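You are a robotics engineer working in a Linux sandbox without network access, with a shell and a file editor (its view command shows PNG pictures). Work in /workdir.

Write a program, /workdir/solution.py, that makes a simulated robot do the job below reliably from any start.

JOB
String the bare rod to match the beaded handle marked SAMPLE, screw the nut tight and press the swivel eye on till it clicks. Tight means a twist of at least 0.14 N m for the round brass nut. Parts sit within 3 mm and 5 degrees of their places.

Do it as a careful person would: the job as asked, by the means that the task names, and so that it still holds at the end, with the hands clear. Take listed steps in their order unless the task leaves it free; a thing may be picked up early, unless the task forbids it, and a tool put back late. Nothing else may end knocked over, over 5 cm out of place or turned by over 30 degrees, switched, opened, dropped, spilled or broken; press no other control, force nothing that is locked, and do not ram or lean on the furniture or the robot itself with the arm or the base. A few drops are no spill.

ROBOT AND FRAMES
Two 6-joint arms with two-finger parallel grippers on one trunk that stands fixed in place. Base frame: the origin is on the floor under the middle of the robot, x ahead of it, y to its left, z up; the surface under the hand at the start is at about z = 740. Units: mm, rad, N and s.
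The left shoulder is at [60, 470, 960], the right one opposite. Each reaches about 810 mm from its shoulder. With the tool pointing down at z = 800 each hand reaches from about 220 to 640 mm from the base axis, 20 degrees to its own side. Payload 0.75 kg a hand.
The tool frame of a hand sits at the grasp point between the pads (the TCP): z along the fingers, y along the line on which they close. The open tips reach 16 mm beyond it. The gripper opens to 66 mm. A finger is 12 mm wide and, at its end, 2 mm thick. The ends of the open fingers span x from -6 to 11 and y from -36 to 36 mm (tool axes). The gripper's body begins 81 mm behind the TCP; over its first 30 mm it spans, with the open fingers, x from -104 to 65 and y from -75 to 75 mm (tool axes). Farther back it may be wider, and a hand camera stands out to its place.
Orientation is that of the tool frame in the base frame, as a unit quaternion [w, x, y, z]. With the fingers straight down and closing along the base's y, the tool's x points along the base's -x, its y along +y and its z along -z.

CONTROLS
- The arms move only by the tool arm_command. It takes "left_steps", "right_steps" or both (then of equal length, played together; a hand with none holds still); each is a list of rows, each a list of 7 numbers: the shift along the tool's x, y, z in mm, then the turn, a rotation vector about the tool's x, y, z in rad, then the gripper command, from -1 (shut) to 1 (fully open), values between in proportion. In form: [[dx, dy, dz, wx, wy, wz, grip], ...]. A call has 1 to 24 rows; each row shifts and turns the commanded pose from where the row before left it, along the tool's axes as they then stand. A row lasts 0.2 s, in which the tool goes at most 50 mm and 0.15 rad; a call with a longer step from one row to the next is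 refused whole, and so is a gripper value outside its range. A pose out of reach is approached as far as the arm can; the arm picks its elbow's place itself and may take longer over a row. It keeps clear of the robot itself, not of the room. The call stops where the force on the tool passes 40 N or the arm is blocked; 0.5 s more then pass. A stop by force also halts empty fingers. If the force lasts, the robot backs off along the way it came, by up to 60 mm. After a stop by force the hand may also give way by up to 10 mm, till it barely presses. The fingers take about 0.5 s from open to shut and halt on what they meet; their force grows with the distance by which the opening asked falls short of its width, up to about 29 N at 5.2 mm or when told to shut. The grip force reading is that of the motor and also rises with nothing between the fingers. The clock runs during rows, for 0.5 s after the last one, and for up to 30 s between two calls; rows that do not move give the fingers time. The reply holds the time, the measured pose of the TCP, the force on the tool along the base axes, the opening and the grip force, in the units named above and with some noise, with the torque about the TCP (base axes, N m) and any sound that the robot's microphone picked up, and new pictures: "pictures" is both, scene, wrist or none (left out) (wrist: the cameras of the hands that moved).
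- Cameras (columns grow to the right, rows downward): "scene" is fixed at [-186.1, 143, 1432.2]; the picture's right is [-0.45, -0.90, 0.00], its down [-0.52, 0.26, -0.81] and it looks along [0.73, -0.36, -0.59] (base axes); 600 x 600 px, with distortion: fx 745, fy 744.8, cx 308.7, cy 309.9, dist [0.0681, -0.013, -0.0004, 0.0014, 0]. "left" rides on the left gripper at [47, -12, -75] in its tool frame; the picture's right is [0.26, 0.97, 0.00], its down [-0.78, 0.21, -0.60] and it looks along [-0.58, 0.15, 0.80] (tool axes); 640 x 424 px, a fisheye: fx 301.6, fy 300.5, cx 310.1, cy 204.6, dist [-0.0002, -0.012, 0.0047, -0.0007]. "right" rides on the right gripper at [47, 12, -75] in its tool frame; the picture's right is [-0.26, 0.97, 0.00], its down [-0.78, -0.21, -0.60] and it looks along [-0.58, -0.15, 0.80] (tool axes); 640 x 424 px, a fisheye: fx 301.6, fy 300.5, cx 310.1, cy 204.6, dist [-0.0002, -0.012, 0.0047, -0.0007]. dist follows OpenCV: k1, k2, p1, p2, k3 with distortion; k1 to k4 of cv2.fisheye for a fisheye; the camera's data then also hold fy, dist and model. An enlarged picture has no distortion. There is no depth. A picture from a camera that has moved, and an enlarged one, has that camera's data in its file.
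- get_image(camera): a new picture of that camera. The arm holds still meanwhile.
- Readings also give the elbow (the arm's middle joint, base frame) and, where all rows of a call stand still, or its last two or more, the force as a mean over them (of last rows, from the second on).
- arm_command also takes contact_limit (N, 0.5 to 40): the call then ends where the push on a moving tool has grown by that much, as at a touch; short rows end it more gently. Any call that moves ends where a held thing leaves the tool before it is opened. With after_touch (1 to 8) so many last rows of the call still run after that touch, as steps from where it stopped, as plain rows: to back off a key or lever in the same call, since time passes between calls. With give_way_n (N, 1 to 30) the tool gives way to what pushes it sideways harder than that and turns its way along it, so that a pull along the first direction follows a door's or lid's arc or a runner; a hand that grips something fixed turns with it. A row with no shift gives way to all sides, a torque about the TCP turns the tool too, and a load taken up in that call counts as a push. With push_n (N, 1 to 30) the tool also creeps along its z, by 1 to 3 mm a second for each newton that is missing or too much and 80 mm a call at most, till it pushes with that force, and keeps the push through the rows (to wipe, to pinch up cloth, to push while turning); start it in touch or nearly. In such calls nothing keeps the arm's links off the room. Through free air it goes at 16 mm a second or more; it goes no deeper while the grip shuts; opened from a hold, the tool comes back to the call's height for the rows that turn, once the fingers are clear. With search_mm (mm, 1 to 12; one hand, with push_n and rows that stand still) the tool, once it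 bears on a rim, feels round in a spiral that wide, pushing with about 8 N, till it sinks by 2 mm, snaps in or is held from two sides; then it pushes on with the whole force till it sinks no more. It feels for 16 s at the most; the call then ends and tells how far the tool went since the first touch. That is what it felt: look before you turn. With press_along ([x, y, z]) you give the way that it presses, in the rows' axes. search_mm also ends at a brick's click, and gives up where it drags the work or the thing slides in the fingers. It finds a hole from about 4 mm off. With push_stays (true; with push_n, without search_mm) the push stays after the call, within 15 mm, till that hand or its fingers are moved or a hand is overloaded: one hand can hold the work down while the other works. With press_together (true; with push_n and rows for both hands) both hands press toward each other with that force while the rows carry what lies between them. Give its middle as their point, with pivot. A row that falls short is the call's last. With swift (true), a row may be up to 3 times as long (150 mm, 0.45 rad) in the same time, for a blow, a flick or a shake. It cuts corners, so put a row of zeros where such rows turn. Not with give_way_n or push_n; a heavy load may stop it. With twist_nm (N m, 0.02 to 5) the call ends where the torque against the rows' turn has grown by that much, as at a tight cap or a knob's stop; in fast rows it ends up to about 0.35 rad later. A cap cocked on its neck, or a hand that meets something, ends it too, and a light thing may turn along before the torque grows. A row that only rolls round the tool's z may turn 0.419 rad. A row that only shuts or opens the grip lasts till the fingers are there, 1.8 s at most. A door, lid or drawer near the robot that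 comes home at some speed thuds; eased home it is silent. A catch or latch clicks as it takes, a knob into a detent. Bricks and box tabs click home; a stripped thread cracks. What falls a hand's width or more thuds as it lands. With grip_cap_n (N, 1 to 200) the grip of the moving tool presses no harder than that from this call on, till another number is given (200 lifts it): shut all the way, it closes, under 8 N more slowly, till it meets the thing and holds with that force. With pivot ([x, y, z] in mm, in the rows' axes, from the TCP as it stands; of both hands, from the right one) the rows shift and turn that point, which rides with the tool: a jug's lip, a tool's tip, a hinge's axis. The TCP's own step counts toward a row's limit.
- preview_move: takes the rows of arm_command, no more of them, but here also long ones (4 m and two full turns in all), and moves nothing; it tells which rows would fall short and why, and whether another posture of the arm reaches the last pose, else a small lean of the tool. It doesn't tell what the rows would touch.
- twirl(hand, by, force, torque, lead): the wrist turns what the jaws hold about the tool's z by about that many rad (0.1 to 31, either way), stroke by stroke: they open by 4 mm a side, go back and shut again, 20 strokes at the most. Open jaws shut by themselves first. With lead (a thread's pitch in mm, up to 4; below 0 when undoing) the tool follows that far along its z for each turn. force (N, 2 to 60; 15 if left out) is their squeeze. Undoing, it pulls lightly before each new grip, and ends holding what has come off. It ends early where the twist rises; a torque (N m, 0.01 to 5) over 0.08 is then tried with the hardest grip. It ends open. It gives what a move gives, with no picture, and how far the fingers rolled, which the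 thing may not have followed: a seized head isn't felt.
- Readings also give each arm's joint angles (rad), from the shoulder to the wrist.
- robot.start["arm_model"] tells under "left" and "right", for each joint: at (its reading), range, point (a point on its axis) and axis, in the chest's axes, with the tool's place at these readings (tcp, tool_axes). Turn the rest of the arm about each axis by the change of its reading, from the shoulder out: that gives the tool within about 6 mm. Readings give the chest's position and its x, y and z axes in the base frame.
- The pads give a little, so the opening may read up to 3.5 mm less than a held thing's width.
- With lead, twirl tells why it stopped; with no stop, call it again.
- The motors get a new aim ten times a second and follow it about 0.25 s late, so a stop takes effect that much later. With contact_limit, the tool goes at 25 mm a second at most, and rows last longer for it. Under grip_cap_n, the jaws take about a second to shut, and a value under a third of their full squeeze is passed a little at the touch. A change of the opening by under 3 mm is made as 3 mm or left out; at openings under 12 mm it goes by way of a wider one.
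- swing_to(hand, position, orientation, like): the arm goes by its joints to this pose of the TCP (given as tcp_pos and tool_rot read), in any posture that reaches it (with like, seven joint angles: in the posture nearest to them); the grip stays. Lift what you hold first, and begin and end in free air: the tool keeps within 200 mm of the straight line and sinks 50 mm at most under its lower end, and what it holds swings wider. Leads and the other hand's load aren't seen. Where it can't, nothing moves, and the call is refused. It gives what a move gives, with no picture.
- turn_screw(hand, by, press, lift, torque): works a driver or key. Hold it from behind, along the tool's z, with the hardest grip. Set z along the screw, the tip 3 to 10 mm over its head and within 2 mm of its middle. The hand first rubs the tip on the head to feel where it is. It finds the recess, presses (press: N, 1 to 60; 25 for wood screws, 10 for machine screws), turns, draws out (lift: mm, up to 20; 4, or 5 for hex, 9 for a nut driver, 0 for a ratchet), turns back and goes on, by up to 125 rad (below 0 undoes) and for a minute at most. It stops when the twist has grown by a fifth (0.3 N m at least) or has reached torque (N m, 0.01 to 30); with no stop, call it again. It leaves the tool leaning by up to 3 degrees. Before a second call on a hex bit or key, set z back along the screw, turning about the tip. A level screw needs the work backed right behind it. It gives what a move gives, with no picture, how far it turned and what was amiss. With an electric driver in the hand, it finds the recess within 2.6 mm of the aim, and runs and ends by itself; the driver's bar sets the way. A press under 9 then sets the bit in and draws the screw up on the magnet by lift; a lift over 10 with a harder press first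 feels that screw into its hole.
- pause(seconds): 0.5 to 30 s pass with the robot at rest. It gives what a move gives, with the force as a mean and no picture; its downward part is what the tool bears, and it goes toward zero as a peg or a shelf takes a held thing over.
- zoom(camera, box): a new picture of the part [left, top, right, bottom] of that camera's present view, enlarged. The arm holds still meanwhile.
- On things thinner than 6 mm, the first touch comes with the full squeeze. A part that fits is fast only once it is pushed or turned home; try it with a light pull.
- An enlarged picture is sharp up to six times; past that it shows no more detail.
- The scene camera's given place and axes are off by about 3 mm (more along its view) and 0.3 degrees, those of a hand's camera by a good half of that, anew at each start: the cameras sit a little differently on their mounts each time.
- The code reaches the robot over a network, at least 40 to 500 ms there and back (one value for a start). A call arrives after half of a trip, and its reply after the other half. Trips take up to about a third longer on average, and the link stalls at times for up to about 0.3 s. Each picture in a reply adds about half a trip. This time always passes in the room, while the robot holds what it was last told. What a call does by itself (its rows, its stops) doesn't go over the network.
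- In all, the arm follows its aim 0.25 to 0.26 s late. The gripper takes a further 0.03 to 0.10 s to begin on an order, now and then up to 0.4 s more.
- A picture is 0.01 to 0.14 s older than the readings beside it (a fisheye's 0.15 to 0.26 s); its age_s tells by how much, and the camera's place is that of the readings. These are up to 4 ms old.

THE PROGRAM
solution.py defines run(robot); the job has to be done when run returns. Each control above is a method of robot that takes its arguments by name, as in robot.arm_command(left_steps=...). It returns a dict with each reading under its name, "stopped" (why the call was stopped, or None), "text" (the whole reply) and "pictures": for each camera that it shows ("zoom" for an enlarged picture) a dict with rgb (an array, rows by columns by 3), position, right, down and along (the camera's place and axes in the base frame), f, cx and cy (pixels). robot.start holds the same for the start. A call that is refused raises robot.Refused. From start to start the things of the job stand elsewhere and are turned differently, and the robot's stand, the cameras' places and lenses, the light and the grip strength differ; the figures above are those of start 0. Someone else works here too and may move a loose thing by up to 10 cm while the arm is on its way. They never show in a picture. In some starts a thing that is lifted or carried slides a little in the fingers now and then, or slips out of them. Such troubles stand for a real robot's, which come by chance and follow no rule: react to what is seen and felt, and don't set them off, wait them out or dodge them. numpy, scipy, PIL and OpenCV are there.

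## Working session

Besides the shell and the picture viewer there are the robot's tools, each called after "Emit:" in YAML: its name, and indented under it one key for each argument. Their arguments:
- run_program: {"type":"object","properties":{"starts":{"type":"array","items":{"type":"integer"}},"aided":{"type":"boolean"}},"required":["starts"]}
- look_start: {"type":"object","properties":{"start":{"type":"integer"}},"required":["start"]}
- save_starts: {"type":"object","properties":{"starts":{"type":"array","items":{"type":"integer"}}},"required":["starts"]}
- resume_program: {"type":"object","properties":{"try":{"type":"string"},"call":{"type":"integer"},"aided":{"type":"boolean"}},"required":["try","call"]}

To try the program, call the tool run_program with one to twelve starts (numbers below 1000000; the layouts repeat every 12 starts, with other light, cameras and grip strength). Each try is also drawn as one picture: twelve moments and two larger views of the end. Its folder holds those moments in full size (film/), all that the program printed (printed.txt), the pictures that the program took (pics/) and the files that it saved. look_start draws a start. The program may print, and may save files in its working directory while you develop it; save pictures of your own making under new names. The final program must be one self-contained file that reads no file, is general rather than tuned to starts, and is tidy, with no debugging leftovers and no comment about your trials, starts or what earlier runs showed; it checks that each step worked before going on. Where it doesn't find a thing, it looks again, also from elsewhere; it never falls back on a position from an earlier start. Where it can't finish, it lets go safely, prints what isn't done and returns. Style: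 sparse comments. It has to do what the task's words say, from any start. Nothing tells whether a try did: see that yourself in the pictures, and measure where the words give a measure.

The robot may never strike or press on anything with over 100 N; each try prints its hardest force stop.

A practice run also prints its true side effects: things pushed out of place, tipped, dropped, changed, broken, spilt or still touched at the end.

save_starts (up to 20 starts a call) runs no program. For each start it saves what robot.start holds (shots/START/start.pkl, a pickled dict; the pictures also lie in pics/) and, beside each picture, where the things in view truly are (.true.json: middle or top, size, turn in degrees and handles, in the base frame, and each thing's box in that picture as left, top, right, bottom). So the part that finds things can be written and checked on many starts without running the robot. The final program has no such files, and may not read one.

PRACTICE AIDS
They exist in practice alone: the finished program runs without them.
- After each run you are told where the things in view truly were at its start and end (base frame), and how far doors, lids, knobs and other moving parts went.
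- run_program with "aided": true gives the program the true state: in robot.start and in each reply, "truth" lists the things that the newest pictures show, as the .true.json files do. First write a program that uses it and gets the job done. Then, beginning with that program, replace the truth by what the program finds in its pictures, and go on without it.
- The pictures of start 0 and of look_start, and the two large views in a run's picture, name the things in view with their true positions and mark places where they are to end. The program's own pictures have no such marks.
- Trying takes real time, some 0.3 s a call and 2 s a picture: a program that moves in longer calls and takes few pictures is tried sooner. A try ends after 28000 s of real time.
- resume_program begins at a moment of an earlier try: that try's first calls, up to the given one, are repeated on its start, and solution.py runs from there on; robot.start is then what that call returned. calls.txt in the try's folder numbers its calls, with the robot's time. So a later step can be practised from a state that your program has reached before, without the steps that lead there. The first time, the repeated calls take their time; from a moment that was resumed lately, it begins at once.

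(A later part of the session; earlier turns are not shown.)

View /workdir/tmp/a.png

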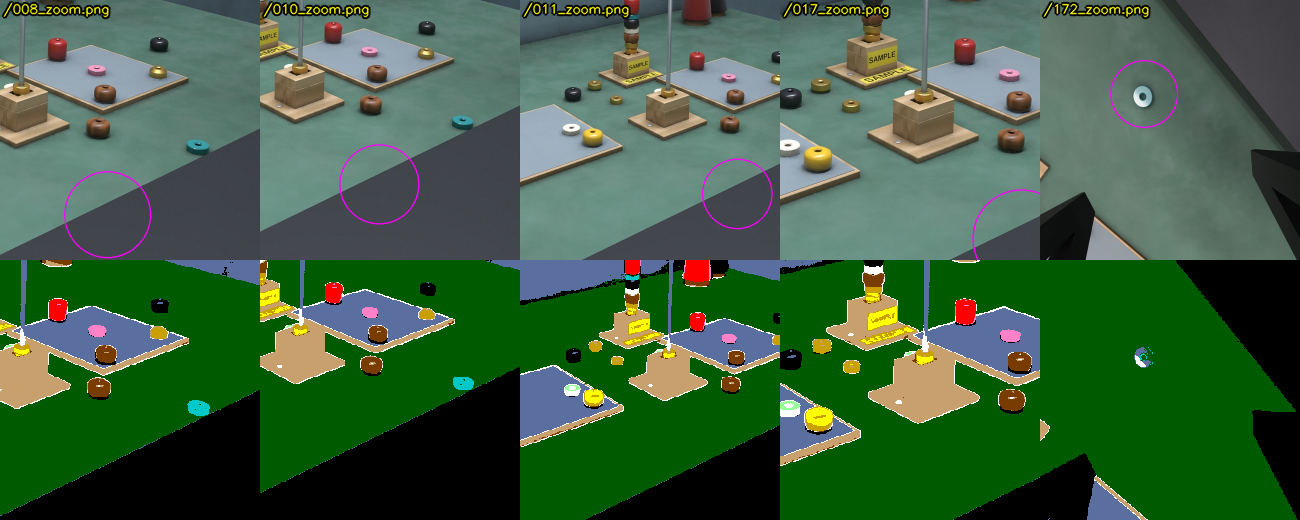

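```bash
cd /workdir && wc -l src/*.py solution.py && cat src/g_job.py
```

```text
    77 src/a_head.py
   156 src/b_cam.py
   220 src/c_shapes.py
   254 src/cc_parts.py
   107 src/d_kin.py
   256 src/e_arm.py
   204 src/f_room.py
   229 src/g_job.py
   509 src/h_work.py
  1978 solution.py
  3990 total
# ---------------------------------------------------------------- the bench as far as it is known

class Stuck(Exception):
    """The job can't be finished."""


class Bench:
    """Knows where things are, and looks for them."""

    def __init__(self, robot):
        self.robot = robot
        self.arms = [Arm(robot, "right"), Arm(robot, "left")]
        self.main, self.helper = self.arms
        self.parts, self.stands = [], []
        self.rod = self.sample = self.tip = self.tip_mark = self.lost = self.last_seen = None
        self.stack, self.top = BENCH + COLLAR, ROD_END
        self.cells = np.array([(x, y, BENCH) for x in range(200, 800, 8) for y in range(-760, 761, 8)], float)
        self.seen, self.bare = np.zeros((2, len(self.cells)), bool)

    def other(self, arm):
        return self.helper if arm is self.main else self.main

    def solid(self, arm, but=None, rod=True):
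        """Balls around all that the arm has to keep clear of."""
        (tool, wrist, _, elbow), _ = self.other(arm).links(self.other(arm).q)
        found = [DECK, balls(np.linspace(elbow, wrist, 6), 55), balls(np.linspace(wrist, tool, 4)[:3], 105)]
        for part in self.parts:
            if part is not but and part.score > LIKELY:
                found.append(balls(part.skin[::3], 1.5))
            elif part is not but and part.colour == "brass":
                found.append(balls([*part.pose.p[:2], BENCH + 24], 20))
        if self.tip is not None:
            found += [stand_balls(self.rod), stand_balls(self.sample), post_balls(self.sample, self.tip[Z] + 32, 15),
                      post_balls(self.rod, self.stack, 15)] + [post_balls(self.tip, self.tip[Z], 5, self.stack)] * rod
        return np.vstack(found)

    def go(self, arm, pose, but=None):
        travel(arm, pose, self.solid(arm, but))

    def park(self, arm):
        azimuth = np.copysign(0.45, arm.shoulder[Y])
        pose = Pose(arm.shoulder + 265 * heading(azimuth) + 125 * UP, leaning(azimuth, 0))
        if norm(arm.tool.p - pose.p) > 40:
            self.go(arm, pose)

    def face(self, arm, point, direction, distance, radius):
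        """Takes a hand's camera to where it sees a point; returns the view, or None if it can't."""
        solid = self.solid(arm)
        if self.tip is None:
            distance = max(distance, 1.25 * (BENCH + 400 - point[Z]))
        pose = plan_view(arm, point, direction, distance, solid)
        if pose is not None:
            self.park(self.other(arm))
            arm.jaws = arm.jaws if arm.load else 66.0
            self.go(arm, pose)
            return arm.look(point, radius)

    def note(self, view, depth_slack):
        """Takes in what a view shows of the bench; returns the parts in it."""
        if self.tip is None:
            self.stands += stands_in(view)
        else:
            for foot, top in ((self.sample, self.tip[Z] + 32), (self.rod, self.stack + 3)):
                post = np.vstack([circle(18, z, 12)[0] for z in (BLOCK[Z], top - BENCH)])
                view.hiding([foot + post, foot + (CORNERS + UP) * BLOCK * [1.05, 1.05, 0.5]])
        pixels = view.project(self.cells + 4 * UP)
        shown = view.shows(pixels, 12) & ((self.cells - view.pose.p) @ view.pose.z > 0)
        self.seen |= shown
        self.bare[shown] = sample(view.mask("bench"), pixels / 2)[shown]
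        found, known = parts_in(view, depth_slack), list(self.parts)
        for part in found:
            same = [old for old in known if norm(old.pose.p - part.pose.p) < (32 if old.colour == part.colour else 15)]
            old = min(same, key=lambda old: norm(old.pose.p - part.pose.p), default=None)
            if not old:
                self.parts.append(part)
            elif part.score > (min(old.score, SURE) if part.resembles(old) else old.score):
                known.remove(old)
                old.colour, old.form, old.pose, old.score = part.colour, part.form, part.pose, part.score
            if part.score > LIKELY:
                self.parts = [p for p in self.parts if p.score > LIKELY or norm(p.pose.p - part.skin.mean(0)) > 26]
        dbg('  note', REC.n, *[f"{p} {p.pose.p.round()} {p.score:.2f};" for p in found if p.score > .3])
        return found

    def scan(self):
        """Goes over the bench with the scene camera."""
        for arm in self.arms:
            self.park(arm)
        camera = View(self.robot.start["pictures"]["scene"])
        for x, y in product((310, 490, 670), range(-630, 631, 180)):
            point = np.array([x, y, BENCH])
            near = self.tip is None or abs(y - self.tip[Y]) < 520
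            if near and camera.shows(camera.project(point), -25 * camera.scale(point)):
                view = zoom(self.robot, "scene", camera, point, 145)
                view.hiding(DECK_EDGE + (CORNERS - [1, -1, 1]) * [40, 100, 40] + [6, side, 6]
                            for side in range(-600, 600, 200))
                for arm in self.arms:
                    view.hiding(middle + CORNERS * (half + 12) @ axes.T
                                for middle, axes, half in zip(*arm.boxes(arm.q, arm.opening)))
                self.note(view, 3)

    def look_down(self, point, distance=380.0, side=0.0):
        """Looks at a place on the bench, from above or at a slant from one side."""
        for arm in sorted(self.arms, key=lambda arm: arm.distance(point) - 120 * (arm is self.main)):
            direction = 0.5 * abs(side) * heading(arm.azimuth(point) + side) - UP
            view = self.face(arm, np.array([*point[:2], BENCH]), direction, distance, 0.4 * distance)
            if view:
                return self.note(view, 8)

    def search(self, found, hints=lambda least: ()):
        """Looks, first where it is likeliest and then everywhere, until found() holds."""
        tried = []

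        def closer_looks(least, distance, side):
            for place in hints(least):
                if all(norm(place - old) > 20 or distance < far for old, far in tried):
                    tried.append((place, distance))
                    yield self.look_down(place, distance, side)

        def looks():
            yield from closer_looks(0.3, 220, 1)
            yield from closer_looks(LIKELY, 160, -1)
            if self.last_seen is not None:
                self.seen[:] = False
                yield self.scan()
            middle = self.cells.mean(0) if self.rod is None else self.rod
            likeliest = middle if self.last_seen is None else self.last_seen
            near = np.exp(-np.linalg.norm(self.cells - likeliest, axis=1) / 150)
            left = abs(self.cells[:, Y] - middle[Y]) < 520
            while left.sum() > 100:
                yield from closer_looks(LIKELY, 220, 1)
                yield from closer_looks(LIKELY, 160, -1)
                worth = near * left * np.where(self.seen, 0.05, 1.0)
                spots = self.cells[left][::7]
                spot = max(spots, key=lambda spot: worth @ (np.linalg.norm(self.cells - spot, axis=1) < 100))
                left &= np.linalg.norm(self.cells - spot, axis=1) > 110
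                yield self.look_down(spot)

        return found() or any(found() for _ in looks())

    def two_stands(self):
        best = sorted((stand for stand in self.stands if stand[0] > 0.3), key=lambda stand: -stand[0])
        pair = best[:1] + [stand for stand in best if norm(stand[1] - best[0][1]) > 80][:1]
        return len(pair) == 2 and sorted(pair, key=lambda stand: stand[2])

    def read_sample(self):
        """The colours on the sample: those on which two views agree, or else those of the clearest view."""
        foot, readings = self.sample, [(0.0, None)]
        for side in (0, 0.5, -0.5, 0.25, -0.25):
            view = self.face(self.main, foot + 130 * UP, heading(self.main.azimuth(foot) + side) - 0.8 * UP, 380, 140)
            if view:
                view.pose = Pose(foot) @ find_stand(view, foot, 40)[0].inverse() @ view.pose
                colours, share = read_beads(view, foot)
                dbg('  handle', REC.n, support(view, STAND, Pose(foot)), share, colours)
                if share > 0.6 and colours:
                    if any(colours == other for _, other in readings):
                        return colours
                    readings.append((share, colours))
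        if max(readings)[0] < 0.75:
            raise Stuck("the sample could not be read")
        return max(readings)[1]

    def find_tip(self, view, spread):
        arm = self.main
        guesses = [Pose(self.tip + deeper * unit(self.tip - view.pose.p)) for deeper in (0, -3, 3, -6, 6)]
        fits = [locate(view, self.top, guess, spread, 3 + spread) for guess in guesses]
        seen, score = max(fits, key=lambda found: found[1])
        dbg('  tip', REC.n, score, seen.p, seen.p - self.tip, seen.z)
        if score < 0.45:
            raise Setback("the rod's tip is not seen")
        arm.sight(self.tip_mark, seen.p, norm(seen.p - view.pose.p) / (20 * self.top.radius))
        moved = arm.calibrate()
        eye, ray = moved(view.pose.p), moved.R @ unit(seen.p - view.pose.p)
        self.tip = eye + ray * ((self.tip_mark.p - eye) @ ray)
        dbg('   calib', arm.offset * 100, arm.shoulder - arm.motors.shoulder, self.tip_mark.p, self.tip)

    def sight_stand(self, arm, mark):
        """Calibrates an arm on a stand, which is square to the bench."""
        view = self.face(arm, mark.p + 30 * UP, 0.55 * heading(arm.azimuth(mark.p)) - UP, 400, 125)
        if view:
            seen, score = find_stand(view, mark.p, 55 if len(arm.sightings) < 2 else 25)
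            dbg('  stand', REC.n, score, seen.p - mark.p, turn_of(seen.R))
            if score > 0.45:
                arm.sight(mark, seen.p, 5.0)
                arm.plumb(seen.z, 0.015)
                arm.calibrate()
                dbg('   calib', arm.offset * 100, arm.shoulder - arm.motors.shoulder, mark.p)

    def refine_camera(self, arm):
        view = arm.look(arm.tool.p, 45)
        view.hidden[:], view.pose = 0, arm.tool.inverse() @ view.pose
        arm.find_camera(view)

    def raise_hands(self):
        for arm in self.arms:
            arm.take_aim()
            way = max(0, BENCH + 330 - arm.tool.p[Z]) * UP - 60 * heading(arm.q[0])
            arm.line(arm.in_reach(arm.tool.shifted(way)), 20, rest=0)

    def survey(self):
        """Finds the stands and the loose parts; returns the colours on the sample."""
        self.scan()
        for arm in self.arms:
            self.refine_camera(arm)
        dbg('stands', self.stands)
        if not self.search(self.two_stands):
            raise Stuck("the rod and the sample were not found")
        self.rod, self.sample = (foot for _, foot, _ in self.two_stands())
        self.main, self.helper = sorted(self.arms, key=lambda arm: arm.distance(self.rod))
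        self.tip = self.rod + 240 * UP
        eye = View(self.robot.start["pictures"]["scene"]).pose.p
        posts = np.vstack([post_balls(self.sample, self.tip[Z] + 30, 17), post_balls(self.rod, self.stack, 17, BENCH + 10)])
        self.parts = [part for part in self.parts if sight_gap(eye, part.pose.p, posts) > 0]
        self.seen &= np.array([sight_gap(eye, cell, posts) > 12 for cell in self.cells])
        marks = [Mark(foot, [4, 4, 1]) for foot in (self.rod, self.sample)]
        for mark in marks:
            self.sight_stand(self.main, mark)
        self.rod, self.sample = (mark.p for mark in marks)
        colours = self.read_sample()
        self.tip = self.rod + (COLLAR + 43 + sum(round(SHAPES[FORMS[colour][0]].height) for colour in colours)) * UP
        self.tip_mark = Mark(self.tip, [2, 2, 6])
        for side in (0.9, -0.9):
            view = self.face(self.main, self.tip, 0.7 * heading(self.main.azimuth(self.tip) + side) - UP, 170, 45)
            if view:
                self.find_tip(view, 15)
        if abs((self.tip - self.tip_mark.prior)[Z]) > 6:
            raise Setback("what was read from the sample does not fit the rod's length")
        return colours
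```

```bash
cd /workdir && cat src/h_work.py
```

```text
# ---------------------------------------------------------------- the work

FREE_RUN = {"nut": 13.0, "eye": 7.0}
JOINT_STIFFNESS = np.array([43, 265, 227, 30, 37, 10.4]) * 1e3


class Job(Bench):

    # -- picking up and putting down

    def candidates(self, wanted, least):
        def cost(part):
            return (self.main.distance(part.pose.p) / 500 + len(part.failed) - 8 * min(part.score, 0.65)
                    - 3 * wanted.up * part.pose.z[Z] * (part.form == "cup"))
        return sorted((part for part in self.parts if str(part) == str(wanted) and part.score > least), key=cost)

    def choose(self, wanted):
        def found():
            return any(part.form != "cup" or wanted.up * part.pose.z[Z] > -0.5 or part.failed
                       for part in self.candidates(wanted, SURE))

        def hints(least):
            # Glaring brass passes for cream.
            pale = [part for part in self.parts
                    if (wanted.colour, part.colour) == ("brass", "cream") and 0.28 < part.score < SURE]
            return [part.pose.p for part in self.candidates(wanted, least)[:3] + pale[-2:]]

        self.search(found, hints)
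        if not self.candidates(wanted, LIKELY):
            raise Stuck(f"no {wanted} was found")
        return self.candidates(wanted, LIKELY)[0]

    def inspect(self, arm, part, radius, wide=False):
        """Looks at a part with a hand camera and updates its pose; returns balls on the raised ground about it."""
        view, name, was = arm.look(part.skin.mean(0), radius), str(part), part.pose.p
        seen, part.score = refit(view, part, 10), 0.0
        if wide or seen.score < SURE:
            for other in self.note(view, 12):
                if str(other) == name and norm(other.pose.p - was) < 32 and other.score > seen.score + 0.05:
                    seen = other
        dbg('  inspect', REC.n, part, seen.score, seen.pose.p, seen.pose.p - was, np.degrees(angle(seen.pose.z, UP)))
        if seen.score < max(LIKELY, part.score - 0.05):
            self.parts = [p for p in self.parts if p.score > 0]
            self.lost = was
            raise Setback(f"the {name} is not where it was")
        raised = raised_ground(view, seen)
        if not part.mark or part.mark[0] is not arm or norm(seen.pose.p - was) > 10:
            lying = seen.pose.p + (BENCH - seen.skin[:, Z].min()) * UP
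            part.mark = arm, Mark(lying, [20, 20, 20 if raised is None else 0.7 if seen.flat else 1.2])
        mark, trust = part.mark[1], np.interp(seen.score, (0.58, 0.78), (0.25, 1))
        if seen.score > SURE:
            arm.sight(mark, seen.pose.p, norm(seen.pose.p - view.pose.p) / 150 / trust)
        if seen.score > 0.65 and seen.flat:
            arm.plumb(seen.axis, 0.02)
        moved = arm.calibrate()
        pose, ray = moved @ seen.pose, moved.R @ unit(seen.pose.p - view.pose.p)
        part.colour, part.form, part.score = seen.colour, seen.form, seen.score
        part.pose = pose.shifted((1 - trust) * np.clip((mark.p - pose.p) @ ray, -4, 4) * ray)
        self.parts += [part] * (part not in self.parts)
        dbg('   calib', arm.offset * 100, arm.shoulder - arm.motors.shoulder, part.pose.p, 'raised', None if raised is None else len(raised))
        return balls([] if raised is None else moved(raised), 1.5)

    def grasp_for(self, arm, part, up, ground=balls([], 0), slack=6.0, near=None):
        down = -up * part.pose.z if up else -part.axis
        at_rod = self.main.upright(self.tip + 28 * UP + 18 * heading(self.main.azimuth(self.tip)), 0)
        least = 1.2 * angle(at_rod.z, -UP) * (arm is self.main)

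        def bias(axes):
            lean = np.arccos(np.clip(axes[..., Z] @ down, -1, 1))
            again = sum(abs(axes[..., Y] @ tried[:, Y]) > 0.9 for hand, tried in part.failed if hand is arm)
            cost = np.minimum(lean ** 2, 1.5 * lean)
            if part.form == "eye":
                cost = 0.25 * cost + 0.7 * (axes[..., X] @ down < 0) * (arm is self.main)
            return cost + 3 * (lean < least - 0.01) + 0.7 * again

        grasp = plan_grasp(arm, part, self.solid(arm, part), ground, bias, slack, near)
        dbg('  grasp', arm.name, *([grasp.cost, grasp.opening, arm.joints(grasp.over(part)), 'lean', angle(grasp.R[:, Z], -UP), least] if grasp else []))
        return grasp

    def approach(self, arm, part, up, grasp):
        """Brings the open fingers about a part, looking anew as they come nearer."""
        arm.jaws = 56.0
        for height, radius in ((80, 70), (45, 45)):
            self.go(arm, grasp.over(part, height), part)
            was = part.pose
            ground = self.inspect(arm, part, radius, wide=height > 50)
            if part.form == "cup" and up * part.pose.z[Z] < -0.5 < up * was.z[Z]:
                raise Setback("that cup lies the other way up")
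            grasp = self.grasp_for(arm, part, up, ground, 1.0, arm.q)
            if not grasp:
                raise Setback(f"there is no room to take the {part}")
        self.go(arm, grasp.over(part, 45), part)
        arm.jaws = grasp.opening
        arm.line(grasp.over(part, part.skin[:, Z].max() - part.pose.p[Z] + 14), 7)
        was, score = part.pose, part.score
        self.inspect(arm, part, 30)
        if max(score, part.score) < SURE and not part.failed:
            raise Setback(f"that may not be the {part}")
        if norm(was.p - part.pose.p) > 7 or abs(was.z @ part.pose.z) < 0.97:
            raise Setback(f"the {part} has moved")
        arm.settle(grasp.over(part, 9), across=1.5, along=3, tries=2)
        arm.line(grasp.over(part, 3.5), 4, rest=0)
        if arm.settle(grasp.over(part), across=1.5, pace=3, tries=4)[Z] > 2.3 + len(part.failed):
            raise Setback(f"the fingers did not get down to the {part}")

    def take(self, arm, part, up, grasp):
        try:
            self.approach(arm, part, up, grasp)
            tool = arm.tool
            arm.set_jaws(0.0)
            dbg('  closed', REC.n, arm.opening)
            if not arm.holds(part.shape):
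                raise Setback(f"the fingers missed the {part}")
        except Setback:
            part.failed.append((arm, arm.tool.R))
            raise
        hold = tool.inverse() @ part.pose
        self.parts.remove(part)
        up = up or np.copysign(1, part.pose.z[Z])
        arm.load = Part(part.colour, part.form, Pose(hold.p * [1, 0, 1], hold.R), part.score, up)
        arm.line(tool.shifted(45 * UP), 9)
        self.check_load(arm)

    def check_load(self, arm, view=None):
        """Finds how the load sits between the fingers."""
        load, tool = arm.load, arm.tool
        view = view or arm.look(tool(load.skin.mean(0)), load.shape.extent + 8)
        square = load.pose.turned(swing(load.pose.z, load.pose.z * [1, 0, 1]))
        guesses = [square, load.pose] + [square.shifted(by) for by in ((4, 0, 0), (-4, 0, 0), (0, 0, 5))]
        guesses += [square.turned(about(Y, tilt)) for tilt in (0.4, -0.4, 0.8, -0.8)]
        guesses += [square.turned(about(X, tilt)) for tilt in (0.3, -0.3)]
        seen = Part(load.colour, load.form, tool @ load.pose)
        for guess in guesses:
            seen = surest(seen, refit(view, Part(load.colour, load.form, tool @ guess, 1.0), 4))
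            if seen.score > 0.75:
                break
        hold = tool.inverse() @ seen.pose
        dbg('  load', REC.n, seen.score, arm.opening, hold.p, hold.p - load.pose.p, np.degrees(angle(hold.z, load.pose.z)), hold.z)
        load.score = seen.score
        if seen.score > HELD:
            load.pose = hold

    def free_spots(self, arm):
        """Bare places on the bench that this arm and the main one reach well, the best first."""
        solid = self.solid(arm)
        taken = np.vstack([self.cells[~self.bare], solid[solid[:, Z] < BENCH + 30, :3]])
        room = cKDTree(taken[:, :2]).query(self.cells[:, :2])[0]
        cost = 6 * shortfall(room, 65) + np.maximum(0, 300 - self.cells[:, X]) ** 2 / 5000
        for hand, easy in ((arm, 590), (self.main, 550)):
            away = np.linalg.norm((self.cells - hand.shoulder)[:, :2], axis=1)
            cost += (np.maximum(0, away - easy) ** 2 + np.maximum(0, 400 - away) ** 2) / 8000
        for foot in (self.rod, self.sample):
            cost += np.maximum(0, 140 - np.linalg.norm(self.cells - foot, axis=1)) ** 2 / 2500
        cost[room < 26] = np.inf
        while np.isfinite(cost.min()):
            spot = self.cells[cost.argmin()]
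            cost[np.linalg.norm(self.cells - spot, axis=1) < 50] = np.inf
            yield spot

    def plan_put(self, arm, spot):
        """The tool's pose that lays the load on a spot, as nearly the right way up as can be; or None."""
        load, solid, best = arm.load, self.solid(arm), (np.inf, None)
        if load.form == "eye":
            lies = [(0, about(X, 1.8)), (0, about(X, -1.8))]
        else:
            lies = [(abs(tilt), about(Y, tilt) @ load.mouth.R.T @ load.pose.R)
                    for tilt in (0, 0.25, -0.25, 1.5, -1.5, 1.7, -1.7, np.pi)]
        for (cost, R), yaw in product(lies, np.arange(24) * np.pi / 12):
            pose = Pose(spot - (load.shape.skin @ R[Z]).min() * UP, about(Z, yaw) @ R) @ load.pose.inverse()
            postures = [arm.joints(pose.shifted(height * UP)) for height in (0, 50)]
            cost = 4 * cost + 2 * shortfall(arm.ease(postures).min(), 0.45)
            if arm.ease(postures).min() > 0.02 and min(q[2] for q in postures) > 0.3 and cost < best[0]:
                gaps, lowest = arm.gaps(postures, arm.opening + 14, solid)
                cost += 5 * shortfall(gaps.min(), 25) + 0.1 * norm((postures[1] - arm.q)[[3, 5]])
                if gaps.min() > 6 and lowest[:, FINGER_BOXES:].min() > BENCH + 12 and cost < best[0]:
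                    best = cost, pose.shifted(max(0, BENCH + 0.5 - lowest.min()) * UP)
        return best[1]

    def put_down(self, arm):
        pose = next(filter(None, (self.plan_put(arm, spot) for spot in islice(self.free_spots(arm), 6))), None)
        if not pose:
            raise Stuck(f"there is no place to put the {arm.load} down")
        dbg('  put', pose.p, arm.joints(pose))
        self.go(arm, pose.shifted(50 * UP))
        arm.line(pose.shifted(7 * UP), 8, rest=0)
        arm.line(pose.shifted(-1.5 * UP), 2.5, learn=0)
        self.parts.append(Part(arm.load.colour, arm.load.form, arm.tool @ arm.load.pose, 0.9))
        arm.let_go()
        arm.line(pose.shifted(50 * UP), 10, rest=0)

    def pick(self, wanted):
        """Picks a part up with the main hand or, where that reaches it badly, with the other."""
        part = self.choose(wanted)
        dbg('== fetch', part, part.pose.p, part.score, 'call', REC.n, 't', REC.t)
        self.park(self.helper)
        arm, grasp = self.main, self.grasp_for(self.main, part, wanted.up)
        if not grasp or grasp.cost > 3:
            self.park(self.main)
            other = self.grasp_for(self.helper, part, wanted.up)
            if other and (not grasp or other.cost + 3 < grasp.cost):
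                arm, grasp = self.helper, other
        if not grasp:
            part.failed.append((None, None))
            self.lost = part.pose.p
            raise Setback(f"the {part} can't be reached")
        if not arm.sightings:
            self.sight_stand(arm, Mark(self.rod, 1.5))
        self.take(arm, part, wanted.up, grasp)

    def fetch(self, wanted):
        """Gets a part into the main hand, held so that it can go onto the rod; returns the plan for that."""
        for _ in range(5):
            if not (self.main.load or self.helper.load):
                self.pick(wanted)
            if self.main.load and self.main.load.score > HELD and (plan := self.plan_mount()):
                return plan
            self.put_down(self.main if self.main.load else self.helper)
        raise Setback(f"no good hold of the {wanted} was found")

    # -- stringing

    def over_rod(self, yaw, place):
        """The tool's pose that has the load's mouth at a place, given from the rod's tip in the mouth's axes."""
        return Pose(self.tip, about(Z, yaw)) @ Pose(place) @ self.main.load.mouth.inverse()

    def lookout(self, height):
        """A place for over_rod from which the camera sees the tip past the hand, and by how many mm it does."""
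        arm = self.main
        view, mouth = arm.camera.hiding(arm.fingers + arm.burden), arm.tool @ arm.load.mouth
        clear = cv2.distanceTransform(1 - view.hidden, cv2.DIST_L2, 3)

        def freedom(place):
            return sample(clear, view.project(mouth([-place, -place - 12 * UP]))).min() / view.scale(mouth(-place))

        places = [aside * heading(way * np.pi / 4) + height * UP for aside in range(0, 32, 2) for way in range(8)]
        best = max(places, key=lambda place: min(freedom(place), 6.5) - 0.05 * norm(place[:2]))
        return best, freedom(best)

    def plan_mount(self):
        """The best yaw of the hand about the rod, and how far down it the hand can take the load; or None."""
        arm, solid, best = self.main, self.solid(self.main), (np.inf, None)
        places, freedom = zip(self.lookout(22), self.lookout(12))
        dbg('  lookout', *places, *freedom)
        if min(freedom) < 3.3 or len(arm.load.failed) > 2 or abs(arm.load.pose.z[Y]) > 0.15:
            return None
        deepest = FREE_RUN.get(arm.load.form, self.tip[Z] - self.stack - 4)
        for yaw in arm.azimuth(self.tip) + np.arange(-12, 12) * np.pi / 12:
            again = sum(np.cos(yaw - tried) > 0.9 for tried in arm.load.failed)
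            for depth in {min(deepest, depth) for depth in (70, 45, 25)}:
                postures = [arm.joints(self.over_rod(yaw, place)) for place in (*places, 22 * UP, -depth * UP)]
                ease = min(arm.ease(postures).min(), 2 * min(q[2] - 0.2 for q in postures))
                if ease > 0.03 and (gap := arm.gaps(postures, arm.opening, solid)[0][:, FINGER_BOXES + 2:].min()) > 8:
                    cost = 2 * shortfall(ease, 0.6) + 5 * shortfall(gap, 25) + 0.05 * norm(postures[0][[3, 5]]) ** 2
                    best = min(best, (cost - depth / 100 + again, (yaw, depth)))
        dbg('  mount', best)
        return best[1]

    def line_up(self, yaw):
        """Brings the load's mouth just over the rod's tip."""
        arm = self.main
        self.tip_mark = Mark(self.tip_mark.p, [3, 3, 1.5])
        for height, spread in ((22, 7), (12, 3)):
            pose = self.over_rod(yaw, self.lookout(height)[0])
            self.go(arm, pose) if height > 20 else arm.line(pose, 6)
            view = arm.look((self.tip + arm.tool(arm.load.pose.p)) / 2, arm.load.shape.extent + 18)
            self.check_load(arm, view)
            if arm.load.score < HELD:
                raise Setback(f"the {arm.load} is not seen in the hand")
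            self.find_tip(view.hiding(arm.burden), spread)
        arm.line(self.over_rod(yaw, 8 * UP), 5, rest=0)
        arm.settle(self.over_rod(yaw, 4 * UP), arm.load.mouth.p, along=2, pace=3)

    def lower(self, yaw, depth):
        """Takes the load down the rod; the soft arm stays behind if the bore has missed the tip or binds."""
        arm, mouth = self.main, self.main.load.mouth.p
        for down in sorted({min(depth, down) for down in (2, 8, 14, depth)}):
            pose = self.over_rod(yaw, -down * UP)
            arm.line(pose, 2.5 if down < 15 else 6, learn=0.2)
            lag = arm.tool(mouth) - pose(mouth)
            dbg('  down', REC.n, down, lag, arm.force)
            if down > 2 and lag[Z] > down - 3 or norm(lag[:2]) > 6:
                raise Setback(f"the {arm.load} did not go onto the rod")

    def spot(self, view, part):
        """Seeks a part near its place on the rod, and updates its pose if it is there."""
        poses = [part.pose.turned(about(Z, a)) for a in np.arange(12 if part.form == "eye" else 1) * np.pi / 12]
        pose, score = max((locate(view, part.shape, pose, 5, 2) for pose in poses), key=lambda seen: seen[1])
        if part.form == "eye":
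            pose = fit(view, part.shape, pose, (2, *CLOSE), 4, 0.1)
            score = support(view, part.shape, pose)
        inside = (silhouette(view, part.shape, pose) > 0) & (view.hidden[::2, ::2] == 0)
        filled = view.mask(part.colour, *GLARE.get(part.colour, ()))[inside].sum() / (inside.sum() + 1)
        dbg('  spot', REC.n, part, score, filled, pose.p - part.pose.p, pose.z)
        if score > 0.48 and filled > 0.25:
            part.pose = pose
            return True

    def on_rod(self, part):
        """Whether a part is seen at its place on the rod, from here or from either side."""
        arm, middle = self.main, part.skin.mean(0)
        views = (self.face(arm, middle, heading(arm.azimuth(middle) + side) - UP, 220, 40) for side in (0.9, -0.9, 0))
        return self.spot(arm.look(middle, 40), part) or any(view and self.spot(view, part) for view in views)

    def string(self, part):
        arm = self.main
        yaw, depth = self.fetch(part)
        away = self.over_rod(yaw, 22 * UP)
        try:
            self.line_up(yaw)
            self.lower(yaw, depth)
        except Setback:
            self.take_stock()
            if arm.load:
                arm.load.failed.append(yaw)
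            if arm.load or norm((arm.tool(ENDS) - self.tip)[:2]) > 40:
                raise
        arm.let_go()
        arm.line(arm.tool @ Pose(-45 * UP) if part.form == "eye" else away, 10)
        foot = self.tip[Z] - FREE_RUN[part.form] if part.form in FREE_RUN else self.stack
        part.pose = Pose([*self.tip[:2], foot - part.shape.foot], FLIP if part.up < 0 else None)
        below, self.stack = self.stack, foot + round(part.shape.height)
        if not self.on_rod(part):
            self.stack, self.lost = below, self.rod
            raise Setback(f"the {part} is not on the rod")

    # -- the nut

    def grip_nut(self, roll, pads):
        arm = self.main
        for _ in range(4):
            arm.take_aim()
            if abs(arm.aim[5] - roll) > 0.2:
                arm.roll(roll)
            pose = arm.upright(self.tip - 16.5 * UP, roll + arm.offset[5], pads)
            if norm(arm.tool(pads) - pose(pads)) > 1.5:
                arm.settle(pose, pads, across=1.0, along=1.3, pace=3)
            arm.set_jaws(0.0)
            dbg('  grip', REC.n, arm.opening, arm.tool(pads) - pose(pads), arm.force)
            if arm.holds(SHAPES["nut"]) and abs((arm.tool(pads) - pose(pads))[Z]) < 2.6:
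                return
            arm.set_jaws(34.0)
        raise Setback("the fingers missed the nut")

    def stroke(self, twist, slow=True):
        """Grips the nut and turns it; returns whether the given twist (N m) was reached."""
        arm = self.main
        sweep, pace, pads = (0.45, 0.04, (3, 0, 16)) if slow else (2.65, 0.4, (1.2, 0, 16))
        self.grip_nut(-sweep, pads)
        stopped = arm.roll(sweep, pace, twist_nm=twist)
        dbg('  stroke', REC.n, twist, (stopped or '')[:70], arm.q[5] + sweep, arm.opening, arm.tool(pads) - self.tip)
        reached = stopped and "torque" in stopped and arm.holds(SHAPES["nut"])
        arm.set_jaws(34.0)
        return reached

    def find_nut(self, nut):
        """Looks at the nut from just above the rod; returns how far it has yet to go down."""
        arm = self.main
        self.go(arm, arm.upright(self.tip + 14 * UP, 0))
        if not self.spot(arm.look(nut.pose.p, 30), nut):
            raise Setback("the nut is not seen on the rod")
        self.tip[:2] = nut.pose.p[:2]
        return nut.pose.p[Z] - (self.tip[Z] - 14.5)

    def tighten(self, nut):
        self.main.jaws = 36.0
        self.find_nut(nut)
        self.main.line(self.main.upright(self.tip - 12 * UP, 0, (0, 0, 16)), 5)
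        for _ in range(14):
            if self.stroke(0.1, slow=False):
                self.stroke(0.23)
                if any(self.stroke(twist) for twist in (0.2, 0.18, 0.16)):
                    break
        else:
            raise Setback("the nut does not come tight")
        self.lift_clear(self.main)
        nut.pose.p[Z] = self.tip[Z] - 13.5
        if self.find_nut(nut) > 3:
            raise Setback("the nut has not gone down")
        self.stack, self.top = self.tip[Z] - 10, CROWN

    # -- the eye

    def comes_off(self):
        """Pulls lightly at the gripped eye, and sees whether its socket parts from the end cup."""
        arm, tool = self.main, self.main.tool
        cup, socket = tool([(12, 2, 45), (12, 2, 16)])
        before = arm.look((cup + socket) / 2, 22)
        arm.settle(tool.shifted(4.5 * UP), across=3, along=1.5, pace=2, tries=3)
        after = arm.look((cup + socket) / 2, 22)
        dbg('  lift', arm.tool.p - tool.p, arm.force)
        arm.line(tool.shifted(-2 * UP), 2, learn=0)
        zoomed = max(np.arange(0.97, 1.09, 0.01), key=lambda zoomed: track(before, after, zoomed, cup, (30, 12))[0])
        parted = track(before, after, zoomed, cup, (30, 12))[1] - track(before, after, zoomed, socket, (12, 3))[1]
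        dbg('  pull', REC.n, parted)
        return norm(parted) > 0.8

    def push_home(self, eye):
        """Pushes straight down, harder and harder; returns whether a click was heard."""
        arm = self.main
        aim, aside, arm.heard = arm.aim, np.zeros(2), []
        J = arm.jacobian(arm.q, arm.tool(ENDS))
        per_newton = J[:3] / JOINT_STIFFNESS
        per_mm = np.linalg.solve(per_newton[:2] @ J[:2].T, per_newton[:2])
        for force in range(6, 46, 3):
            aside = np.clip(aside + 0.6 * (eye.pose.p - arm.tool(ENDS))[:2], -6, 6)
            arm.send([aim - force * per_newton[Z] + aside @ per_mm] * 2)
            dbg('  press', REC.n, force, arm.force, arm.tool(ENDS) - eye.pose.p, arm.opening, aside)
            clicked = any(word in sound for sound in arm.heard for word in ("click", "snap"))
            if clicked or norm(arm.force) > 33:
                break
        arm.send(list(np.linspace(arm.aim, aim + aside @ per_mm / 2, 5)))
        dbg('  eased', arm.tool(ENDS) - eye.pose.p)
        return clicked

    def press(self, eye):
        """Takes the eye's ring between the fingers and presses on its socket with their ends."""
        arm = self.main
        arm.jaws = 40.0
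        for height in (48, 28):
            roll = (arm.azimuth(eye.pose.p) - np.arctan2(*eye.pose.R[1::-1, X]) + np.pi / 2) % np.pi - np.pi / 2
            pose = arm.upright(eye.pose.p + height * UP, roll)
            self.go(arm, pose) if height > 40 else arm.line(pose, 6)
            if not self.spot(arm.look(eye.skin.mean(0), 35), eye):
                raise Setback("the eye is not seen on the rod")
        arm.jaws = 22.0
        arm.settle(arm.upright(eye.pose.p + 9.7 * UP, roll), pace=4)
        arm.set_jaws(0.0, 6)
        dbg('  ring', REC.n, arm.opening)
        if not 2 < arm.opening < 8:
            raise Setback("the fingers missed the eye's ring")
        arm.line(arm.tool.shifted(-3.2 * UP), 2, learn=0)
        if not self.push_home(eye) and self.comes_off():
            raise Setback("the eye did not click")
        arm.set_jaws(30.0)
        self.lift_clear(arm)

    # -- setbacks

    def lift_clear(self, arm):
        ends = arm.tool(ENDS)
        at_rod = self.tip is not None and norm((ends - self.tip)[:2]) < 30
        rise = (max(self.tip[Z], self.stack) + 22 if at_rod else BENCH + 50) - ends[Z]
        if rise > 3:
            arm.line(arm.in_reach(arm.tool.shifted(rise * UP)), 6, learn=0)

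    def take_stock(self):
        reply = self.robot.pause(seconds=0.5)
        for arm in self.arms:
            arm.read(reply)
            if arm.load and arm.opening < 4:
                arm.load, self.lost = None, arm.tool.p

    def recover(self):
        """Frees the hands after a setback, and looks where a part has gone missing."""
        self.take_stock()
        for arm in self.arms:
            if not arm.load and arm.jaws == 0:
                arm.let_go()
            self.lift_clear(arm)
        if self.lost is not None:
            self.last_seen, self.lost = self.lost, None
            self.look_down(self.last_seen)

    def attempt(self, step, *details, tries=12):
        reason = None
        for _ in range(tries):
            try:
                if reason:
                    self.recover()
                return step(*details)
            except (Setback, self.robot.Refused, np.linalg.LinAlgError, cv2.error) as trouble:
                reason = trouble
                dbg('SETBACK', REC.n, trouble)
                save(self)
        raise Stuck(reason)

    def leave(self):
        self.lost = None
        self.recover()
        for arm in self.arms:
            if arm.load:
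                self.put_down(arm)
        for arm in self.arms:
            self.park(arm)


def run(robot):
    job = Job(robot)
    to_do = ["string the rod", "tighten the nut", "press the eye on"]
    try:
        job.attempt(job.raise_hands, tries=2)
        beads = [Part(colour, FORMS[colour][0]) for colour in job.attempt(job.survey, tries=3)]
        for part in (Part("brass", "cup", up=1), *beads, Part("brass", "cup", up=-1)):
            job.attempt(job.string, part)
            save(job)
        for part, fasten in ((Part("brass", "nut"), job.tighten), (Part("brass", "eye", up=1), job.press)):
            to_do.pop(0)
            job.attempt(job.string, part)
            save(job)
            job.attempt(fasten, part, tries=4)
            save(job)
    except Stuck as reason:
        print(f"Not done: {', '.join(to_do)} ({reason}).")
    try:
        job.attempt(job.leave, tries=3)
    except Stuck as reason:
        print(f"The hands could not be taken clear ({reason}).")
```

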